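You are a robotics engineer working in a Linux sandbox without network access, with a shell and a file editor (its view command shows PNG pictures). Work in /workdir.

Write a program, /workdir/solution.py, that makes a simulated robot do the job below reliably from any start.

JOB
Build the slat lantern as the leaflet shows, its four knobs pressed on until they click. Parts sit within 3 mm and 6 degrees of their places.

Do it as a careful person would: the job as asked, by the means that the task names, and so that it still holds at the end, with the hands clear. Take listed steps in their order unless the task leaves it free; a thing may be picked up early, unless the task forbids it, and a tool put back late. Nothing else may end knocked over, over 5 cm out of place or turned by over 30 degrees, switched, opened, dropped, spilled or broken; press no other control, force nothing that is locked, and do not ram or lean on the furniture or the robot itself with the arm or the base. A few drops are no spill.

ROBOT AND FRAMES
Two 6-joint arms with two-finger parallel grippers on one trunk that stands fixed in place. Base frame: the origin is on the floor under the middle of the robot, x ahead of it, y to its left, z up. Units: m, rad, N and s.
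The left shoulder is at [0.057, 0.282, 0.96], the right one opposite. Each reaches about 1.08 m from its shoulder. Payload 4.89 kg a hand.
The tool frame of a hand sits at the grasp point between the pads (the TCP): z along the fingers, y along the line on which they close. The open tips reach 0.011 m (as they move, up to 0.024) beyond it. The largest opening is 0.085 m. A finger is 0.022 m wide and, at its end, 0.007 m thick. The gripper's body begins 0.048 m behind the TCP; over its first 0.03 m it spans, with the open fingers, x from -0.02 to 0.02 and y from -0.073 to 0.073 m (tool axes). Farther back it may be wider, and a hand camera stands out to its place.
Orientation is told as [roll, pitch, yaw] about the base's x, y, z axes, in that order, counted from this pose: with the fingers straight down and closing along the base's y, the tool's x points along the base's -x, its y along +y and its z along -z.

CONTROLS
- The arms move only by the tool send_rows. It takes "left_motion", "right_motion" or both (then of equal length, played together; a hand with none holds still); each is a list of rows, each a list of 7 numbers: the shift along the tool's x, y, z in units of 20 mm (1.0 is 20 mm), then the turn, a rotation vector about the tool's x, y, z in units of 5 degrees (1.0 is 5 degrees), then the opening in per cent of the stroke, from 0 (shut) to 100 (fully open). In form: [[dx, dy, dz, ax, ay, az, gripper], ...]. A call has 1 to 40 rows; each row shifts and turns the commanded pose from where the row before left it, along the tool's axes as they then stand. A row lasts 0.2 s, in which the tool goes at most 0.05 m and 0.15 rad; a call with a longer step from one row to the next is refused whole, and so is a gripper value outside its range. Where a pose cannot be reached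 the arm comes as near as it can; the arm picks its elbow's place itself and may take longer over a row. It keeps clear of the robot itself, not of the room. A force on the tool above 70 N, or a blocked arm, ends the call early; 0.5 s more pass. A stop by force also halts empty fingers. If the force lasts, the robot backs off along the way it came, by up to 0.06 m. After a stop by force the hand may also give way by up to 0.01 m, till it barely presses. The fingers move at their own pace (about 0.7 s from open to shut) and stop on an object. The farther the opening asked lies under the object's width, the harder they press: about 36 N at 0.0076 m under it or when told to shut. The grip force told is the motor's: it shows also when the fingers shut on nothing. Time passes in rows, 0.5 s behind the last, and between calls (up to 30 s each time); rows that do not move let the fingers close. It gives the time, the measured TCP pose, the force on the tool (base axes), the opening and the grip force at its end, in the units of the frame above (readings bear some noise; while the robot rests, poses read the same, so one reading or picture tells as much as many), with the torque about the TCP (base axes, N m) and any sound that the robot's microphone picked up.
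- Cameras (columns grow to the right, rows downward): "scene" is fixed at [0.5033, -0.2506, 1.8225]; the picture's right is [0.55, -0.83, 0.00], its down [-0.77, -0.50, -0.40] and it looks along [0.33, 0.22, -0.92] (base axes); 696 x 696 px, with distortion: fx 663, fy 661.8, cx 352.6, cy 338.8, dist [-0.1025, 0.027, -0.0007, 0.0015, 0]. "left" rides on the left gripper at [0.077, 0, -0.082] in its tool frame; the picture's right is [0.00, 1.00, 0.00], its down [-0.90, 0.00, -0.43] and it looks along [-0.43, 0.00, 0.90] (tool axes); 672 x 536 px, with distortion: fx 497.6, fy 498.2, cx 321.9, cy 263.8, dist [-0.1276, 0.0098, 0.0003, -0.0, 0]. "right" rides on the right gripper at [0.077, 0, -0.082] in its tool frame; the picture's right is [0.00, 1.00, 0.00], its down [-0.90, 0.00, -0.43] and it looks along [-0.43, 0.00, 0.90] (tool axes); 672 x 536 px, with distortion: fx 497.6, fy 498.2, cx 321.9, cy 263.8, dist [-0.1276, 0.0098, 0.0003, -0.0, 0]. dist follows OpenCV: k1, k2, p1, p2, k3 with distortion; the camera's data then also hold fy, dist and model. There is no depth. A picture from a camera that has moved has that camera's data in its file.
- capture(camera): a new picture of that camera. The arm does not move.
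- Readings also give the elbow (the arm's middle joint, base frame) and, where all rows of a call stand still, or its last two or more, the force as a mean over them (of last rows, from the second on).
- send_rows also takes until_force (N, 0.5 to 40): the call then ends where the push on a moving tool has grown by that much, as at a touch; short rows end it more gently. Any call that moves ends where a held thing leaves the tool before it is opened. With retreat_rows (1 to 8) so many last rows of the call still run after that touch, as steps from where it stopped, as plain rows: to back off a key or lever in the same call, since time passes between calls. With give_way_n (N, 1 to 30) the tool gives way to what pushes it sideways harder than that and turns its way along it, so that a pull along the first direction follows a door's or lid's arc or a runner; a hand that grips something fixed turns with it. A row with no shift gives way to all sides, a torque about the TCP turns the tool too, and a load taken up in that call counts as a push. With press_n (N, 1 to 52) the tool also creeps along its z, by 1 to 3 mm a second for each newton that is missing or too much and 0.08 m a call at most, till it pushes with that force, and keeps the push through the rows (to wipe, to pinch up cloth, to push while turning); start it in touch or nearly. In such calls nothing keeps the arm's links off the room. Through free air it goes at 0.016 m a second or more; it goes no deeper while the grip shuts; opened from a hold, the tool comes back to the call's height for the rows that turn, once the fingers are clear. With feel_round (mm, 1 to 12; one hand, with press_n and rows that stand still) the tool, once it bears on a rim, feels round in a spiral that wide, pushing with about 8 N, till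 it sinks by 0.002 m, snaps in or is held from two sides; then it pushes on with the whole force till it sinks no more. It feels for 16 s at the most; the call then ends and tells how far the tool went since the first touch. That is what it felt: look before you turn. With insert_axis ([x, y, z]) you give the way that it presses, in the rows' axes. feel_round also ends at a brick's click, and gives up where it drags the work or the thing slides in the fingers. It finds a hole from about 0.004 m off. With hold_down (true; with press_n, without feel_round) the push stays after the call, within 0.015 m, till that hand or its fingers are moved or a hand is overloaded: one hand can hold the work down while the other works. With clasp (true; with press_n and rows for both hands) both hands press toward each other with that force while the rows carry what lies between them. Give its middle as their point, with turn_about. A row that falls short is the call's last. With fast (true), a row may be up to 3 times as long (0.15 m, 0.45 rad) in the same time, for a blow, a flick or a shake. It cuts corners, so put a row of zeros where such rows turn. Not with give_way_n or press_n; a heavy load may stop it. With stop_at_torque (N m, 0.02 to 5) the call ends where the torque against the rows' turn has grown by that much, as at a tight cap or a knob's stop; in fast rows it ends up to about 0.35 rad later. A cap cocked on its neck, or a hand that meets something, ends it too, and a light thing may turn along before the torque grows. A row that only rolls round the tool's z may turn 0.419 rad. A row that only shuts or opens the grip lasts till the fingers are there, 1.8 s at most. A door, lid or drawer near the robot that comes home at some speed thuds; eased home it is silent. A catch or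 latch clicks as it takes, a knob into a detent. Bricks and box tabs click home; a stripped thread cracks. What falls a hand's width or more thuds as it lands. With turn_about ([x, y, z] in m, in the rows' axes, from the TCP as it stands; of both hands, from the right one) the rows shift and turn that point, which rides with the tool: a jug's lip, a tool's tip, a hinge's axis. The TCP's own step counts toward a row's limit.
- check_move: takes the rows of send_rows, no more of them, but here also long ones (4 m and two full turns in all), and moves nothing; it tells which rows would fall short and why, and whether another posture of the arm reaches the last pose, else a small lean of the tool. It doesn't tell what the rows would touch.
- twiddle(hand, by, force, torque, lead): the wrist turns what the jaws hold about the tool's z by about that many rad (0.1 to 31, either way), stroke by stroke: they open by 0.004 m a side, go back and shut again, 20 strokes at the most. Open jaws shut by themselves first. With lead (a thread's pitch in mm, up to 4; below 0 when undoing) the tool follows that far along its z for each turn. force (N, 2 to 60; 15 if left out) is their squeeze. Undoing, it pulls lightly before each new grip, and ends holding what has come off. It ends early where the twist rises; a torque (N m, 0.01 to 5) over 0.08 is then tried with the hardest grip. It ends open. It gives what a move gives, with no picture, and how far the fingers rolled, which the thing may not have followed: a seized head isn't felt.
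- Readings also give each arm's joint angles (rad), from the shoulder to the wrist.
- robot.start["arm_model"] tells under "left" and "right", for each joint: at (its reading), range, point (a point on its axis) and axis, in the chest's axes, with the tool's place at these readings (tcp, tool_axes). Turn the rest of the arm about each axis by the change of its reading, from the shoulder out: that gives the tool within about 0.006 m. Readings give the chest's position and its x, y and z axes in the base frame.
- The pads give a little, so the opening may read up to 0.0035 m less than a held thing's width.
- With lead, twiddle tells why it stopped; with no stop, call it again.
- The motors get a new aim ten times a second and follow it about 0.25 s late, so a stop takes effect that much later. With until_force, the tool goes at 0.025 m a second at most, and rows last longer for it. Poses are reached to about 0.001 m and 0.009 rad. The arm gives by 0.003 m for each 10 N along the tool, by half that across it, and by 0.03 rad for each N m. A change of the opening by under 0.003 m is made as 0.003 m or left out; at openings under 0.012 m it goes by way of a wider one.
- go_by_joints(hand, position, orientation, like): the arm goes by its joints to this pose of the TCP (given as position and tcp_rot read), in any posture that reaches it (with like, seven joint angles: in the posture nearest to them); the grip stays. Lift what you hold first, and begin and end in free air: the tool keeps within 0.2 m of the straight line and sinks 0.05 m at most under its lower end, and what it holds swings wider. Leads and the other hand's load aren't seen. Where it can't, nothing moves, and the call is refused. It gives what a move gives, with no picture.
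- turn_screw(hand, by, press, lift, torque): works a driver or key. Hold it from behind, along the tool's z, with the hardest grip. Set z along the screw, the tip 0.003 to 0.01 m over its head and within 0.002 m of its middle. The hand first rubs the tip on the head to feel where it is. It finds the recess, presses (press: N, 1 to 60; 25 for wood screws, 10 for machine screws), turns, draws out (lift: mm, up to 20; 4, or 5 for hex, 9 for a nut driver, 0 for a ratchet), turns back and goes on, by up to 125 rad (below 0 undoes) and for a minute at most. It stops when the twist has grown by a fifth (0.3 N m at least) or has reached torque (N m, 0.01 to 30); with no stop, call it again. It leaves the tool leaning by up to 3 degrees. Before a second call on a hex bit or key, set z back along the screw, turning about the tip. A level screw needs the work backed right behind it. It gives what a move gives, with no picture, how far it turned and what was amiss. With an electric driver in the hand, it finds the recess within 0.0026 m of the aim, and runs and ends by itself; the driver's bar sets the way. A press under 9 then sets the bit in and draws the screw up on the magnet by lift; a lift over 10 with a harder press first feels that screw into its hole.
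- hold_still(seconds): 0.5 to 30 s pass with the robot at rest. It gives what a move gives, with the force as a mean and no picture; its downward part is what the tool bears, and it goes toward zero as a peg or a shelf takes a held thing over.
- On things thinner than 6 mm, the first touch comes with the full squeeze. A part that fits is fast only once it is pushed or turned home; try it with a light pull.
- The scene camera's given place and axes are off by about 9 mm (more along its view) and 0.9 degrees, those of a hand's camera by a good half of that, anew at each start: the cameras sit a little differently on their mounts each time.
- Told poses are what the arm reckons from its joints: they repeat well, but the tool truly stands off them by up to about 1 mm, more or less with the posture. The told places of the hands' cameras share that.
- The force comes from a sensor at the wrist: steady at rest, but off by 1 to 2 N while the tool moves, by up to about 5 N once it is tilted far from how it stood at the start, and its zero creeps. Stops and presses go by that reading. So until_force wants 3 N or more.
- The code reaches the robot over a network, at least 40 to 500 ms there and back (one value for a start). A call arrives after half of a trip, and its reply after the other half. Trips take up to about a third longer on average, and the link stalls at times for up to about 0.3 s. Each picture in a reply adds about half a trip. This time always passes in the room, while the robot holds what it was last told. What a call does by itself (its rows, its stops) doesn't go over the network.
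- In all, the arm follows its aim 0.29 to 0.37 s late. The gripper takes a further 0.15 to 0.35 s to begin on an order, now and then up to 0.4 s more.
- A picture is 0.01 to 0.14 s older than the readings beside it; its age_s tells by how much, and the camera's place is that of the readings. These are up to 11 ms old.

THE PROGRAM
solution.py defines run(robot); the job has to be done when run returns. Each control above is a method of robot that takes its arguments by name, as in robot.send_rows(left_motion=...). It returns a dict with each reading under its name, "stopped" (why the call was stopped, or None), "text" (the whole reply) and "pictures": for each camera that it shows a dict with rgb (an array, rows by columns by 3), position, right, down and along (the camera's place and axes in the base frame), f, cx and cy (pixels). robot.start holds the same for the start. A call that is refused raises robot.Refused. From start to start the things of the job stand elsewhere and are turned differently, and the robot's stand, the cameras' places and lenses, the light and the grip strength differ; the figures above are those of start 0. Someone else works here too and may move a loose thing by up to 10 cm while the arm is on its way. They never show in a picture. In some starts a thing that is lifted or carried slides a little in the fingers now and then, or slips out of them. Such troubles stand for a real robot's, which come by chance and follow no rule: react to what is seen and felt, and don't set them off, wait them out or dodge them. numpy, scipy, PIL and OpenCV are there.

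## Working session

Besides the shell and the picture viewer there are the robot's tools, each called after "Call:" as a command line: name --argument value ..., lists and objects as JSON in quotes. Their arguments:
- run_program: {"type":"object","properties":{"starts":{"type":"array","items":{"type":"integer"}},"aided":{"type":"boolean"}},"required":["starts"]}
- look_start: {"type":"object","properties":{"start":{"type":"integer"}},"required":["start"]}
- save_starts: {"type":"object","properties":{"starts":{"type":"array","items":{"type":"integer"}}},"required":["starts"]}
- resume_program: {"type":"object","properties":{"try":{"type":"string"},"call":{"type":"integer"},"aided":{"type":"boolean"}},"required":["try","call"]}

Start 0 reads:
t: 0.0
left_position: [0.6208, 0.272, 1.0948]
left_tcp_rot: [0.0, 0.0, 0.0]
left_contact_force: [0.0, 0.0, 0.0]
left_wrist_torque: [0.0, 0.0, 0.0]
left_grip_width: 0.0851
left_gripper_force: 0.0
left_joint angles: [0.024, 0.176, 0.0, 1.501, 1.677, 1.571, 0.026]
left_elbow: [0.1342, 0.411, 1.3779]
right_position: [0.5316, -0.1777, 1.0173]
right_tcp_rot: [0.0, 0.0, 0.0]
right_contact_force: [0.0, 0.0, 0.0]
right_wrist_torque: [0.0, 0.0, 0.0]
right_grip_width: 0.0851
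right_gripper_force: 0.1
right_joint angles: [0.22, 0.096, 0.0, 1.794, 1.892, 1.571, 0.218]
right_elbow: [0.0991, -0.4042, 1.3829]
chest position: [-0.0001, 0.0001, 0.96]
chest axes: [[1.0, 0.0, 0.0], [0.0, 1.0, 0.0], [0.0, 0.0, 1.0]]
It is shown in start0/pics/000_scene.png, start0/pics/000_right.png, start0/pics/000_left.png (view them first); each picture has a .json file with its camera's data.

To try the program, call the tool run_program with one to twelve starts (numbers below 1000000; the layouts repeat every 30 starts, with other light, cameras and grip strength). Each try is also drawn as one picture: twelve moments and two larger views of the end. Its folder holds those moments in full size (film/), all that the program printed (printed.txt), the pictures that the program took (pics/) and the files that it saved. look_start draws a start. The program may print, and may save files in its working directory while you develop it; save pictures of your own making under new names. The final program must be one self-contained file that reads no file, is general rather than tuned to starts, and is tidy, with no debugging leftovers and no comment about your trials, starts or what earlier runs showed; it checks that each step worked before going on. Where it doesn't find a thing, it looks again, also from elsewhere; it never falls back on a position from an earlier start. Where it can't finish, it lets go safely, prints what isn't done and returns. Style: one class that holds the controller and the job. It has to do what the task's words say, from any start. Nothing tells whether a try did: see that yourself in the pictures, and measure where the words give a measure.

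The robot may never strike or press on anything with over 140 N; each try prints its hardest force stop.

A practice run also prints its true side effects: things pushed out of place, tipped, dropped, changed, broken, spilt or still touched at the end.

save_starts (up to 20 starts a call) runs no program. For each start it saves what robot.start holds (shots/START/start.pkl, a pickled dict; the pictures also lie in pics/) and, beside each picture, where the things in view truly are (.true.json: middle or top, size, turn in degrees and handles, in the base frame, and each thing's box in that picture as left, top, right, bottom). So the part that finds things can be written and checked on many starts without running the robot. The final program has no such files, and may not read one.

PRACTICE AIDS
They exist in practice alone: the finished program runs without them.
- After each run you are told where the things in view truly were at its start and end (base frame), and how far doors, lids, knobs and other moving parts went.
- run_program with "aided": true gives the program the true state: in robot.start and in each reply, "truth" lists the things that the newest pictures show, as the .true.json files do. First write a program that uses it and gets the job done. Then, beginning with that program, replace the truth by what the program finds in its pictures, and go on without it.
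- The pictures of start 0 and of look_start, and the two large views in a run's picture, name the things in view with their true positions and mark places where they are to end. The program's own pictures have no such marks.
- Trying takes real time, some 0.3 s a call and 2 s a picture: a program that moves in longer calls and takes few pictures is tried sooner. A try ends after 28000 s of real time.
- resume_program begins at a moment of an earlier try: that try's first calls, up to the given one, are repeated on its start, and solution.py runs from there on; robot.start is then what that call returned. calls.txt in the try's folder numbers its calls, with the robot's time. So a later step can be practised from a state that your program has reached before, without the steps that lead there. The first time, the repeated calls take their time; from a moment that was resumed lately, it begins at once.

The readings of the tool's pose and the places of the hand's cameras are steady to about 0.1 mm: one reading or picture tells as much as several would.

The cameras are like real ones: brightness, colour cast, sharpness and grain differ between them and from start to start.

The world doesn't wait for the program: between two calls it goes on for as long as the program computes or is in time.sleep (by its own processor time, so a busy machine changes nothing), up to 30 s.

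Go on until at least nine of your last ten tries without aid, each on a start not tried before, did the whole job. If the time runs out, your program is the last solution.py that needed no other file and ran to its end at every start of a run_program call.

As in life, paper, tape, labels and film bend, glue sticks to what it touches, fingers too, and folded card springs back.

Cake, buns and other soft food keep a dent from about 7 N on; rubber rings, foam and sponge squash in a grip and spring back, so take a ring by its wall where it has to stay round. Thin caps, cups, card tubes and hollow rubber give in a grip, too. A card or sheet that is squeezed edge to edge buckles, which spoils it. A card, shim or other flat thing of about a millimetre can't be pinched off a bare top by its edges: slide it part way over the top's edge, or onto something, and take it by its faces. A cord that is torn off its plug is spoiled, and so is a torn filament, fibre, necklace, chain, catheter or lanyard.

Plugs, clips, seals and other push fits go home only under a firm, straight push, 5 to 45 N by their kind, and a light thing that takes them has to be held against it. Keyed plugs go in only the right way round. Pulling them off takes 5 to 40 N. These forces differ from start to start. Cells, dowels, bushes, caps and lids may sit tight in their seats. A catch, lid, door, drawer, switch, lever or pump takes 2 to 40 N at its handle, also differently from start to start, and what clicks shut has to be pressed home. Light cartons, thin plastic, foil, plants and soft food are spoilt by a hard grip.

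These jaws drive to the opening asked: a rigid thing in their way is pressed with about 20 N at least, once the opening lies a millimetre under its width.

```bash
cd /workdir; ls -laR . | head -50; cat start0/pics/*.json; nproc; free -g; python3 -V
```

```text
.:
total 16
drwxr-xr-x  4 agent agent 4096 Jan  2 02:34 .
drwxr-xr-x 22 root  root  4096 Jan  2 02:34 ..
drwxr-xr-x  2 agent agent 4096 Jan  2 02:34 pics
drwxr-xr-x  3 agent agent 4096 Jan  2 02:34 start0

./pics:
total 8
drwxr-xr-x 2 agent agent 4096 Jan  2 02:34 .
drwxr-xr-x 4 agent agent 4096 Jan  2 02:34 ..

./start0:
total 12
drwxr-xr-x 3 agent agent 4096 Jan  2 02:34 .
drwxr-xr-x 4 agent agent 4096 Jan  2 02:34 ..
drwxr-xr-x 2 agent agent 4096 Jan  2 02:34 pics

./start0/pics:
total 1520
drwxr-xr-x 2 agent agent   4096 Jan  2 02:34 .
drwxr-xr-x 3 agent agent   4096 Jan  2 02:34 ..
-rw-r--r-- 1 agent agent    273 Jan  1  1970 000_left.json
-rw-r--r-- 1 agent agent 376631 Jan  1  1970 000_left.png
-rw-r--r-- 1 agent agent    274 Jan  1  1970 000_right.json
-rw-r--r-- 1 agent agent 503964 Jan  1  1970 000_right.png
-rw-r--r-- 1 agent agent    275 Jan  1  1970 000_scene.json
-rw-r--r-- 1 agent agent 651249 Jan  1  1970 000_scene.png
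{"position": [0.5444, 0.2706, 1.1763], "right": [-0.0017, 1.0, -0.0011], "down": [0.9025, 0.0021, 0.4307], "along": [0.4307, -0.0003, -0.9025], "f": 497.6, "cx": 321.9, "cy": 263.8, "fy": 498.2, "dist": [-0.1276, 0.0098, 0.0003, -0.0, 0], "model": "radial", "age_s": 0.039}{"position": [0.4547, -0.1773, 1.0981], "right": [-0.0013, 1.0, -0.0009], "down": [0.9027, 0.0016, 0.4304], "along": [0.4304, -0.0002, -0.9027], "f": 497.6, "cx": 321.9, "cy": 263.8, "fy": 498.2, "dist": [-0.1276, 0.0098, 0.0003, -0.0, 0], "model": "radial", "age_s": 0.047}{"position": [0.5033, -0.2506, 1.8225], "right": [0.5506, -0.8347, 0.0], "down": [-0.7653, -0.5048, -0.3994], "along": [0.3334, 0.22, -0.9168], "f": 663.0, "cx": 352.6, "cy": 338.8, "fy": 661.8, "dist": [-0.1025, 0.027, -0.0007, 0.0015, 0], "model": "radial", "age_s": 0.017}2
               total        used        free      shared  buff/cache   available
Mem:               3           0           3           0           0           3
Swap:              0           0           0
Python 3.13.15
```

View /workdir/start0/pics/000_scene.png

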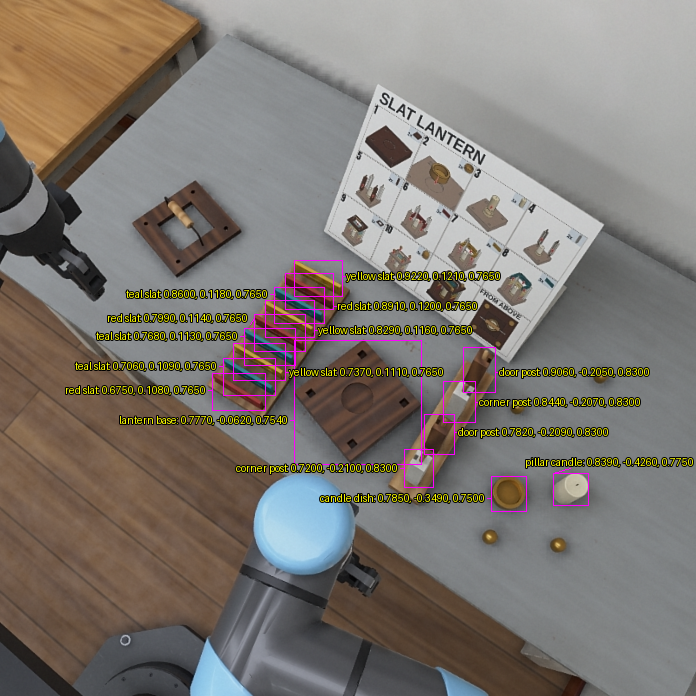

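View /workdir/start0/pics/000_right.png

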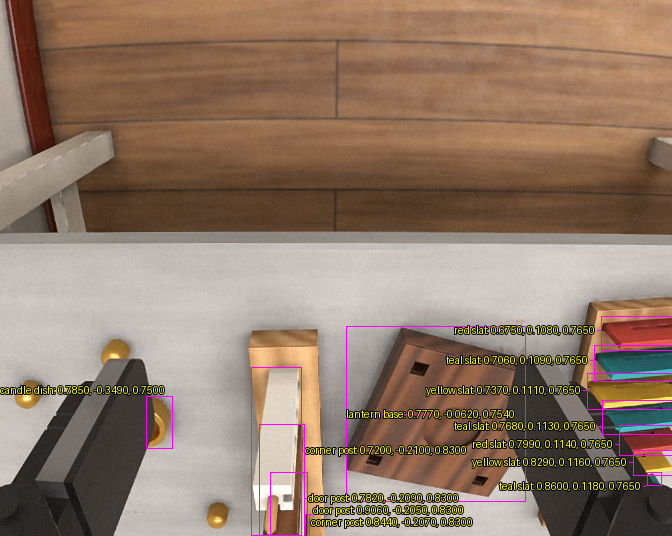

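View /workdir/start0/pics/000_left.png

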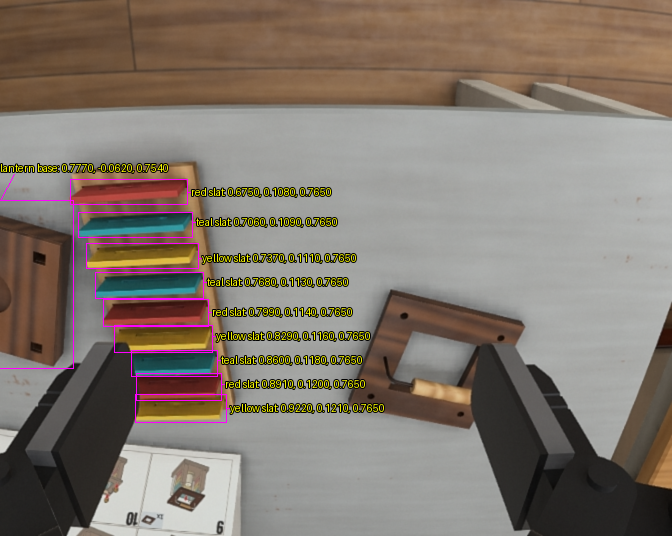

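Call:
save_starts --starts '[0,1,2,3,4,5,6,7,8,9,10,11,12,13,14,15,16,17,18,19]'

```text
shots/0: start.pkl, pics/000_scene.true.json, pics/000_right.true.json, pics/000_left.true.json
shots/1: start.pkl, pics/000_scene.true.json, pics/000_right.true.json, pics/000_left.true.json
shots/2: start.pkl, pics/000_scene.true.json, pics/000_right.true.json, pics/000_left.true.json
shots/3: start.pkl, pics/000_scene.true.json, pics/000_right.true.json, pics/000_left.true.json
shots/4: start.pkl, pics/000_scene.true.json, pics/000_right.true.json, pics/000_left.true.json
shots/5: start.pkl, pics/000_scene.true.json, pics/000_right.true.json, pics/000_left.true.json
shots/6: start.pkl, pics/000_scene.true.json, pics/000_right.true.json, pics/000_left.true.json
shots/7: start.pkl, pics/000_scene.true.json, pics/000_right.true.json, pics/000_left.true.json
shots/8: start.pkl, pics/000_scene.true.json, pics/000_right.true.json, pics/000_left.true.json
shots/9: start.pkl, pics/000_scene.true.json, pics/000_right.true.json, pics/000_left.true.json
shots/10: start.pkl, pics/000_scene.true.json, pics/000_right.true.json, pics/000_left.true.json
shots/11: start.pkl, pics/000_scene.true.json, pics/000_right.true.json, pics/000_left.true.json
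shots/12: start.pkl, pics/000_scene.true.json, pics/000_right.true.json, pics/000_left.true.json
shots/13: start.pkl, pics/000_scene.true.json, pics/000_right.true.json, pics/000_left.true.json
shots/14: start.pkl, pics/000_scene.true.json, pics/000_right.true.json, pics/000_left.true.json
shots/15: start.pkl, pics/000_scene.true.json, pics/000_right.true.json, pics/000_left.true.json
shots/16: start.pkl, pics/000_scene.true.json, pics/000_right.true.json, pics/000_left.true.json
shots/17: start.pkl, pics/000_scene.true.json, pics/000_right.true.json, pics/000_left.true.json
shots/18: start.pkl, pics/000_scene.true.json, pics/000_right.true.json, pics/000_left.true.json
shots/19: start.pkl, pics/000_scene.true.json, pics/000_right.true.json, pics/000_left.true.json
```

```bash
cd /workdir; ls -R shots | head -40; pip list 2>/dev/null | head -50
```

```text
shots:
0
1
10
11
12
13
14
15
16
17
18
19
2
3
4
5
6
7
8
9

shots/0:
pics
start.pkl

shots/0/pics:
000_left.json
000_left.png
000_left.true.json
000_right.json
000_right.png
000_right.true.json
000_scene.json
000_scene.png
000_scene.true.json

shots/1:
pics
start.pkl
```

```bash
cd /workdir; cat shots/0/pics/000_scene.true.json; echo; python3 -c "
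import pickle
s=pickle.load(open('shots/0/start.pkl','rb'))
for k,v in s.items():
    if k=='pictures':
        for c,p in v.items(): print(c,{a:(b if a!='rgb' else b.shape) for a,b in p.items()})
    else: print(k,v)
import cv2,scipy,numpy;print(cv2.__version__,scipy.__version__,numpy.__version__)
"; python3 -c "import matplotlib"; python3 -c "import torch"; python3 -c "import sklearn"; which gcc g++
```

```text
{"time_s": 0.0, "things": [{"name": "lantern base", "centre": [0.777, -0.062, 0.754], "size": [0.15, 0.15, 0.028], "yaw": -17.0, "tilt": 0, "foot_top_z": [0.74, 0.768], "box": [294, 340, 421, 464]}, {"name": "candle dish", "centre": [0.785, -0.349, 0.75], "size": [0.052, 0.052, 0.02], "yaw": 149.0, "tilt": 0, "foot_top_z": [0.74, 0.76], "box": [491, 476, 526, 511]}, {"name": "pillar candle", "centre": [0.839, -0.426, 0.775], "size": [0.038, 0.038, 0.07], "yaw": -113.0, "tilt": 0, "foot_top_z": [0.74, 0.81], "box": [553, 473, 588, 505]}, {"name": "corner post", "centre": [0.844, -0.207, 0.83], "size": [0.024, 0.024, 0.162], "yaw": -88.0, "tilt": 0, "foot_top_z": [0.749, 0.911], "box": [443, 381, 475, 422]}, {"name": "corner post", "centre": [0.72, -0.21, 0.83], "size": [0.024, 0.024, 0.162], "yaw": 2.0, "tilt": 0, "foot_top_z": [0.749, 0.911], "box": [404, 449, 433, 487]}, {"name": "door post", "centre": [0.906, -0.205, 0.83], "size": [0.024, 0.024, 0.162], "yaw": -88.0, "tilt": 0, "foot_top_z": [0.749, 0.911], "box": [463, 347, 495, 392]}, {"name": "door post", "centre": [0.782, -0.209, 0.83], "size": [0.024, 0.024, 0.162], "yaw": 92.0, "tilt": 0, "foot_top_z": [0.749, 0.911], "box": [424, 414, 454, 454]}, {"name": "red slat", "centre": [0.799, 0.114, 0.765], "size": [0.097, 0.006, 0.039], "yaw": -87.0, "tilt": 0, "foot_top_z": [0.746, 0.785], "box": [254, 314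, 305, 351]}, {"name": "red slat", "centre": [0.675, 0.108, 0.765], "size": [0.097, 0.006, 0.039], "yaw": -87.0, "tilt": 0, "foot_top_z": [0.746, 0.785], "box": [212, 373, 265, 410]}, {"name": "red slat", "centre": [0.891, 0.12, 0.765], "size": [0.097, 0.006, 0.039], "yaw": -87.0, "tilt": 0, "foot_top_z": [0.746, 0.785], "box": [285, 273, 333, 309]}, {"name": "yellow slat", "centre": [0.737, 0.111, 0.765], "size": [0.097, 0.006, 0.039], "yaw": -87.0, "tilt": 0, "foot_top_z": [0.746, 0.785], "box": [233, 343, 285, 380]}, {"name": "yellow slat", "centre": [0.922, 0.121, 0.765], "size": [0.097, 0.006, 0.039], "yaw": -87.0, "tilt": 0, "foot_top_z": [0.746, 0.785], "box": [294, 260, 342, 296]}, {"name": "yellow slat", "centre": [0.829, 0.116, 0.765], "size": [0.097, 0.006, 0.039], "yaw": -87.0, "tilt": 0, "foot_top_z": [0.746, 0.785], "box": [265, 300, 314, 337]}, {"name": "teal slat", "centre": [0.706, 0.109, 0.765], "size": [0.097, 0.006, 0.039], "yaw": -87.0, "tilt": 0, "foot_top_z": [0.746, 0.785], "box": [223, 358, 275, 395]}, {"name": "teal slat", "centre": [0.86, 0.118, 0.765], "size": [0.097, 0.006, 0.039], "yaw": -87.0, "tilt": 0, "foot_top_z": [0.746, 0.785], "box": [274, 287, 324, 323]}, {"name": "teal slat", "centre": [0.768, 0.113, 0.765], "size": [0.097, 0.006, 0.039], "yaw": -87.0, "tilt": 0, "foot_top_z": [0.746, 0.785], "box": [244, 328, 295, 365]}]}
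stopped None
text t: 0.0
left_position: [0.6208, 0.272, 1.0948]
left_tcp_rot: [0.0, 0.0, 0.0]
left_contact_force: [0.0, 0.0, 0.0]
left_wrist_torque: [0.0, 0.0, 0.0]
left_grip_width: 0.0851
left_gripper_force: 0.0
left_joint angles: [0.024, 0.176, 0.0, 1.501, 1.677, 1.571, 0.026]
left_elbow: [0.1342, 0.411, 1.3779]
right_position: [0.5316, -0.1777, 1.0173]
right_tcp_rot: [0.0, 0.0, 0.0]
right_contact_force: [0.0, 0.0, 0.0]
right_wrist_torque: [0.0, 0.0, 0.0]
right_grip_width: 0.0851
right_gripper_force: 0.1
right_joint angles: [0.22, 0.096, 0.0, 1.794, 1.892, 1.571, 0.218]
right_elbow: [0.0991, -0.4042, 1.3829]
chest position: [-0.0001, 0.0001, 0.96]
chest axes: [[1.0, 0.0, 0.0], [0.0, 1.0, 0.0], [0.0, 0.0, 1.0]]
t 0.0
left_position [0.6208, 0.272, 1.0948]
left_tcp_rot [0.0, 0.0, 0.0]
left_contact_force [0.0, 0.0, 0.0]
left_wrist_torque [0.0, 0.0, 0.0]
left_grip_width 0.0851
left_gripper_force 0.0
left_joint angles [0.024, 0.176, 0.0, 1.501, 1.677, 1.571, 0.026]
left_elbow [0.1342, 0.411, 1.3779]
right_position [0.5316, -0.1777, 1.0173]
right_tcp_rot [0.0, 0.0, 0.0]
right_contact_force [0.0, 0.0, 0.0]
right_wrist_torque [0.0, 0.0, 0.0]
right_grip_width 0.0851
right_gripper_force 0.1
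right_joint angles [0.22, 0.096, 0.0, 1.794, 1.892, 1.571, 0.218]
right_elbow [0.0991, -0.4042, 1.3829]
chest position [-0.0001, 0.0001, 0.96]
chest axes [[1.0, 0.0, 0.0], [0.0, 1.0, 0.0], [0.0, 0.0, 1.0]]
scene {'position': array([ 0.5033, -0.2506,  1.8225]), 'right': array([ 0.5506, -0.8347,  0.    ]), 'down': array([-0.7653, -0.5048, -0.3994]), 'along': array([ 0.3334,  0.22  , -0.9168]), 'f': 663.0, 'cx': 352.6, 'cy': 338.8, 'fy': 661.8, 'dist': array([-0.1025,  0.027 , -0.0007,  0.0015,  0.    ]), 'model': 'radial', 'age_s': 0.017, 'rgb': (696, 696, 3)}
right {'position': array([ 0.4547, -0.1773,  1.0981]), 'right': array([-1.3e-03,  1.0e+00, -9.0e-04]), 'down': array([0.9027, 0.0016, 0.4304]), 'along': array([ 4.304e-01, -2.000e-04, -9.027e-01]), 'f': 497.6, 'cx': 321.9, 'cy': 263.8, 'fy': 498.2, 'dist': array([-0.1276,  0.0098,  0.0003, -0.    ,  0.    ]), 'model': 'radial', 'age_s': 0.047, 'rgb': (536, 672, 3)}
left {'position': array([0.5444, 0.2706, 1.1763]), 'right': array([-0.0017,  1.    , -0.0011]), 'down': array([0.9025, 0.0021, 0.4307]), 'along': array([ 4.307e-01, -3.000e-04, -9.025e-01]), 'f': 497.6, 'cx': 321.9, 'cy': 263.8, 'fy': 498.2, 'dist': array([-0.1276,  0.0098,  0.0003, -0.    ,  0.    ]), 'model': 'radial', 'age_s': 0.039, 'rgb': (536, 672, 3)}
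arm_model {'left': {'at': [0.02513, 0.17575, 0.0, 1.50098, 1.67744, 1.57062, 0.02566], 'range': [[-2.96706, 2.96706], [-1.65806, 1.95477], [0.0, 0.0], [0.03491, 2.86234], [-1.15192, 4.76475], [-2.96706, 2.96706], [-3.05433, 3.05433]], 'point': [[0.06, 0.42, 0.0], [0.0565, 0.282, 0.0], [0.0565, 0.282, 0.0], [0.1341, 0.4111, 0.4184], [0.5238, 0.4014, 0.377], [0.5206, 0.2744, 0.377], [0.6207, 0.2719, 0.2771]], 'axis': [[0.0, 0.0, -1.0], [0.025, 0.9997, 0.0], [0.0, 0.0, 0.0], [0.025, 0.9997, 0.0], [-0.025, -0.9997, 0.0], [0.9997, -0.025, 0.0006], [-0.0006, 0.0002, 1.0]], 'slides': [False, False, False, False, False, False, False], 'tcp': [0.6208, 0.2719, 0.135], 'tool_axes': [[-1.0, -0.0005, -0.0006], [-0.0005, 1.0, -0.0002], [0.0006, -0.0002, -1.0]]}, 'right': {'at': [0.21921, 0.09687, 0.0, 1.7949, 1.89194, 1.57062, 0.21904], 'range': [[-2.96706, 2.96706], [-1.65806, 1.95477], [0.0, 0.0], [0.03491, 2.86234], [-1.15192, 4.76475], [-2.96706, 2.96706], [-3.05433, 3.05433]], 'point': [[0.06, -0.42, 0.0], [0.03, -0.2853, 0.0], [0.03, -0.2853, 0.0], [0.0986, -0.4042, 0.423], [0.4617, -0.3233, 0.2993], [0.434, -0.1994, 0.2993], [0.5317, -0.1776, 0.1993]], 'axis': [[0.0, 0.0, 1.0], [-0.2175, 0.9761, 0.0], [0.0, 0.0, 0.0], [-0.2175, 0.9761, 0.0], [0.2175, -0.9761, 0.0], [-0.9761, -0.2175, -0.0001], [0.0001, 0.0001, -1.0]], 'slides': [False, False, False, False, False, False, False], 'tcp': [0.5317, -0.1776, 0.0573], 'tool_axes': [[-1.0, -0.0002, -0.0001], [-0.0002, 1.0, 0.0001], [0.0001, 0.0001, -1.0]]}}
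4.12.0 1.16.1 2.3.5Traceback (most recent call last):
  File "<string>", line 1, in <module>
    import matplotlib
ModuleNotFoundError: No module named 'matplotlib'
Traceback (most recent call last):
  File "<string>", line 1, in <module>
    import torch
ModuleNotFoundError: No module named 'torch'
Traceback (most recent call last):
  File "<string>", line 1, in <module>
    import sklearn
ModuleNotFoundError: No module named 'sklearn'
which: no gcc in (/usr/local/sbin:/usr/local/bin:/usr/sbin:/usr/bin:/sbin:/bin)
which: no g++ in (/usr/local/sbin:/usr/local/bin:/usr/sbin:/usr/bin:/sbin:/bin)
```

```bash
cd /workdir; mkdir -p tmp; python3 -c "
import cv2,numpy as np
im=cv2.imread('shots/0/pics/000_scene.png')
c=im[70:380,310:620]
cv2.imwrite('tmp/a.png',cv2.resize(c,None,fx=4,fy=4,interpolation=cv2.INTER_CUBIC))
ims=[cv2.imread(f'shots/{i}/pics/000_scene.png') for i in range(1,7)]
cv2.imwrite('tmp/b.png',np.vstack([np.hstack(ims[:3]),np.hstack(ims[3:])]))
"
```

```text
(no output)
```

View /workdir/tmp/a.png

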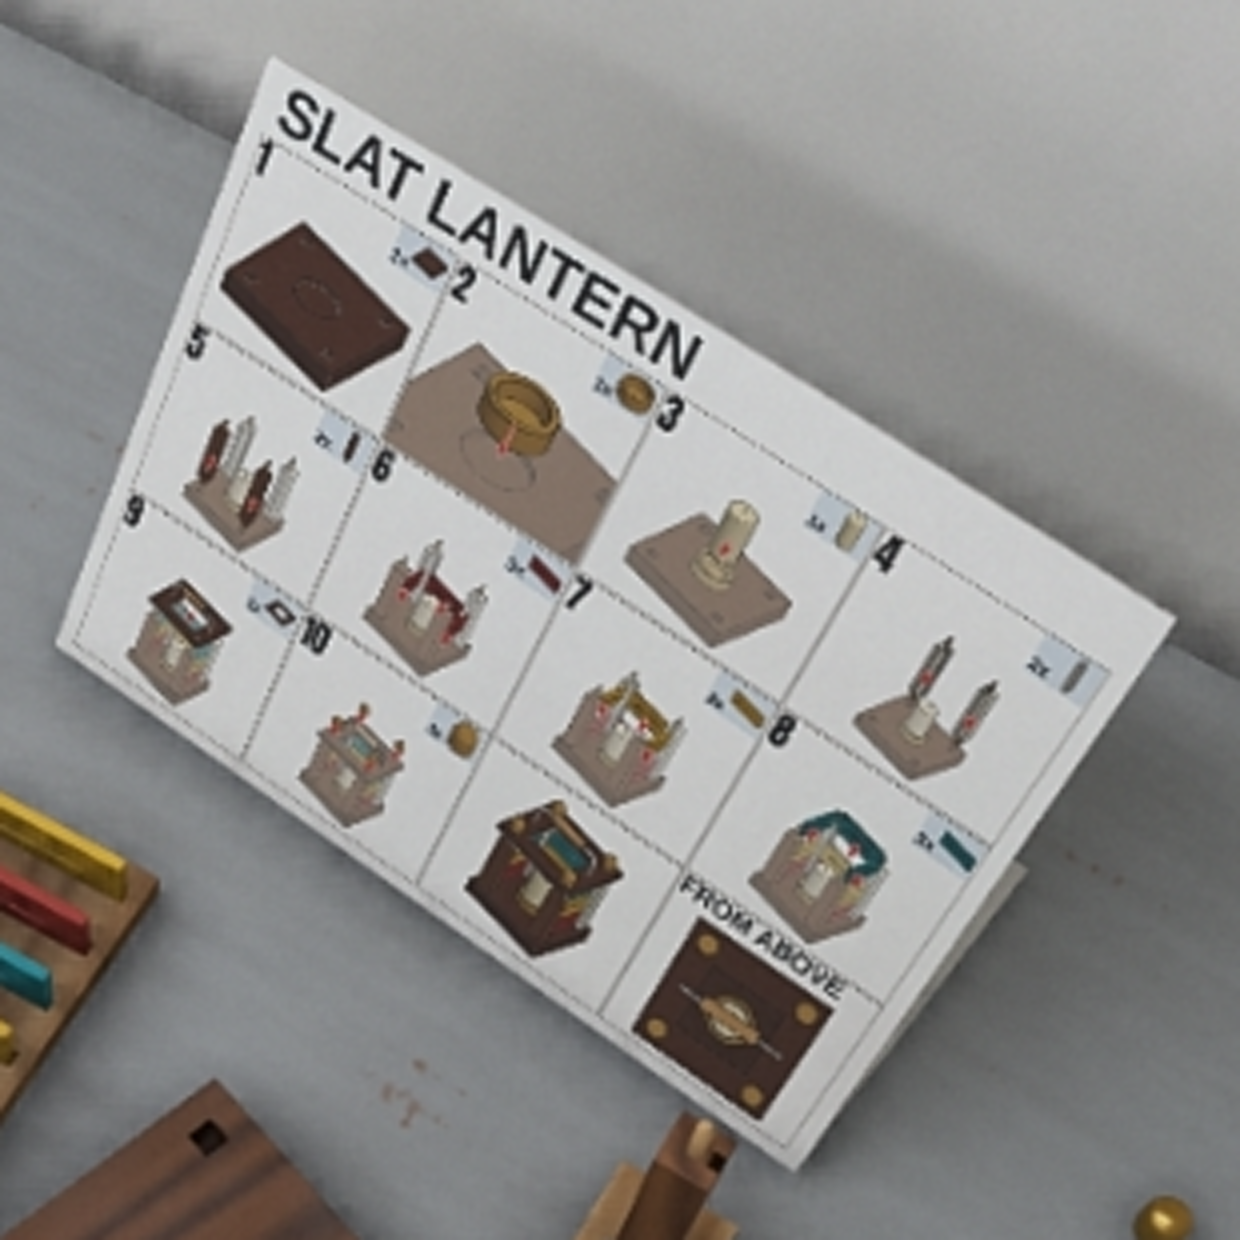

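View /workdir/tmp/b.png

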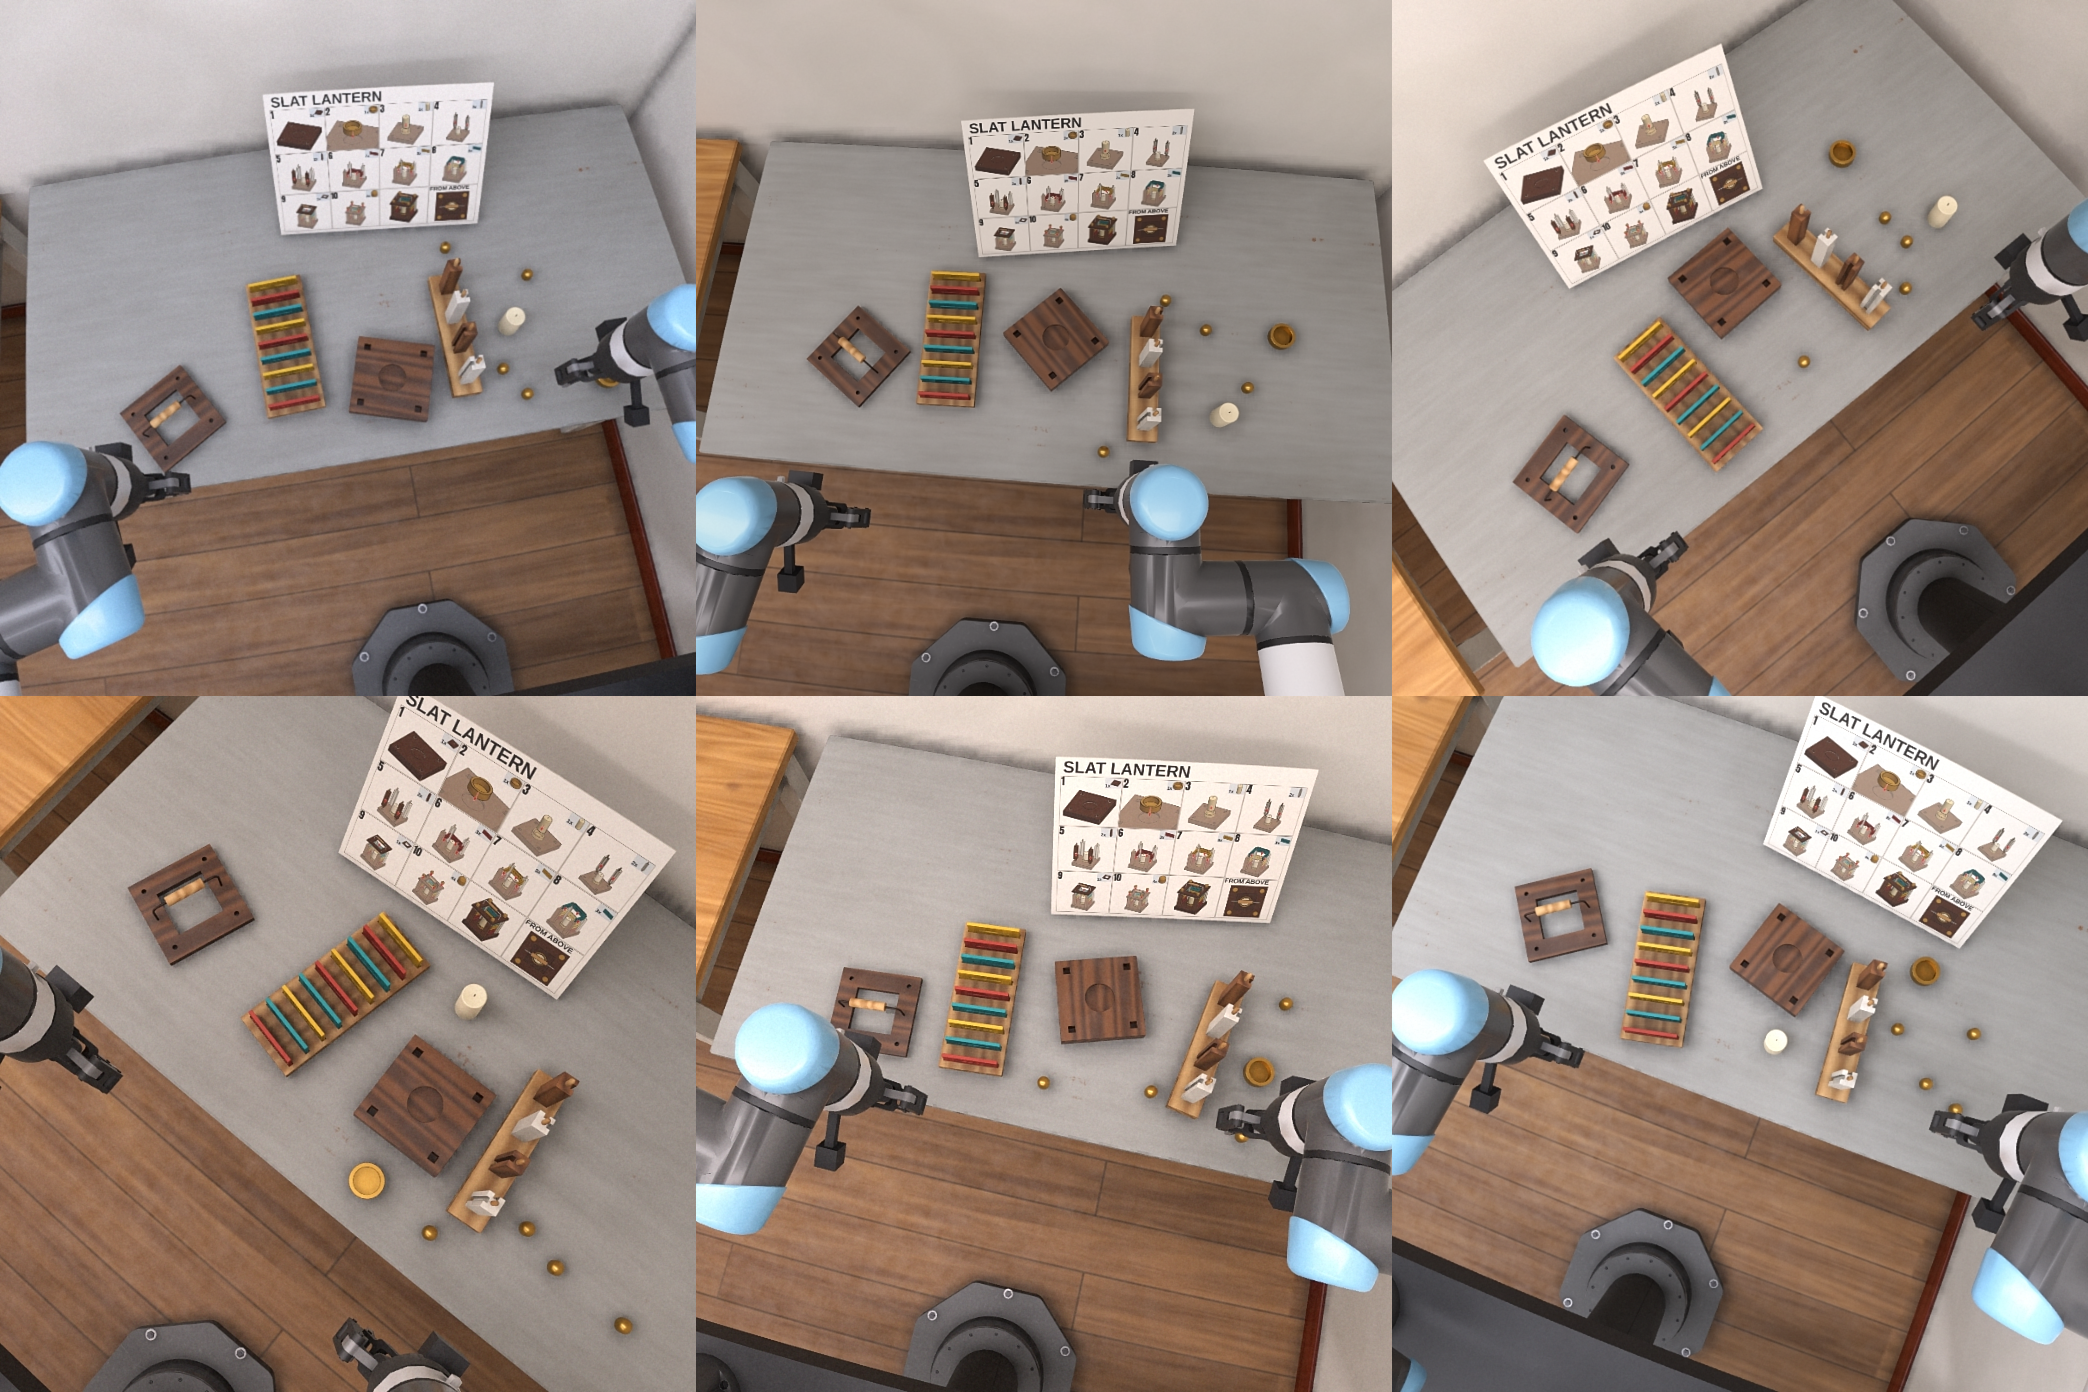

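Call:
save_starts --starts '[20,21,22,23,24,25,26,27,28,29,30,31,32,33,34,35,36,37,38,39]'

```text
shots/20: start.pkl, pics/000_scene.true.json, pics/000_right.true.json, pics/000_left.true.json
shots/21: start.pkl, pics/000_scene.true.json, pics/000_right.true.json, pics/000_left.true.json
shots/22: start.pkl, pics/000_scene.true.json, pics/000_right.true.json, pics/000_left.true.json
shots/23: start.pkl, pics/000_scene.true.json, pics/000_right.true.json, pics/000_left.true.json
shots/24: start.pkl, pics/000_scene.true.json, pics/000_right.true.json, pics/000_left.true.json
shots/25: start.pkl, pics/000_scene.true.json, pics/000_right.true.json, pics/000_left.true.json
shots/26: start.pkl, pics/000_scene.true.json, pics/000_right.true.json, pics/000_left.true.json
shots/27: start.pkl, pics/000_scene.true.json, pics/000_right.true.json, pics/000_left.true.json
shots/28: start.pkl, pics/000_scene.true.json, pics/000_right.true.json, pics/000_left.true.json
shots/29: start.pkl, pics/000_scene.true.json, pics/000_right.true.json, pics/000_left.true.json
shots/30: start.pkl, pics/000_scene.true.json, pics/000_right.true.json, pics/000_left.true.json
shots/31: start.pkl, pics/000_scene.true.json, pics/000_right.true.json, pics/000_left.true.json
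shots/32: start.pkl, pics/000_scene.true.json, pics/000_right.true.json, pics/000_left.true.json
shots/33: start.pkl, pics/000_scene.true.json, pics/000_right.true.json, pics/000_left.true.json
shots/34: start.pkl, pics/000_scene.true.json, pics/000_right.true.json, pics/000_left.true.json
shots/35: start.pkl, pics/000_scene.true.json, pics/000_right.true.json, pics/000_left.true.json
shots/36: start.pkl, pics/000_scene.true.json, pics/000_right.true.json, pics/000_left.true.json
shots/37: start.pkl, pics/000_scene.true.json, pics/000_right.true.json, pics/000_left.true.json
shots/38: start.pkl, pics/000_scene.true.json, pics/000_right.true.json, pics/000_left.true.json
shots/39: start.pkl, pics/000_scene.true.json, pics/000_right.true.json, pics/000_left.true.json
```

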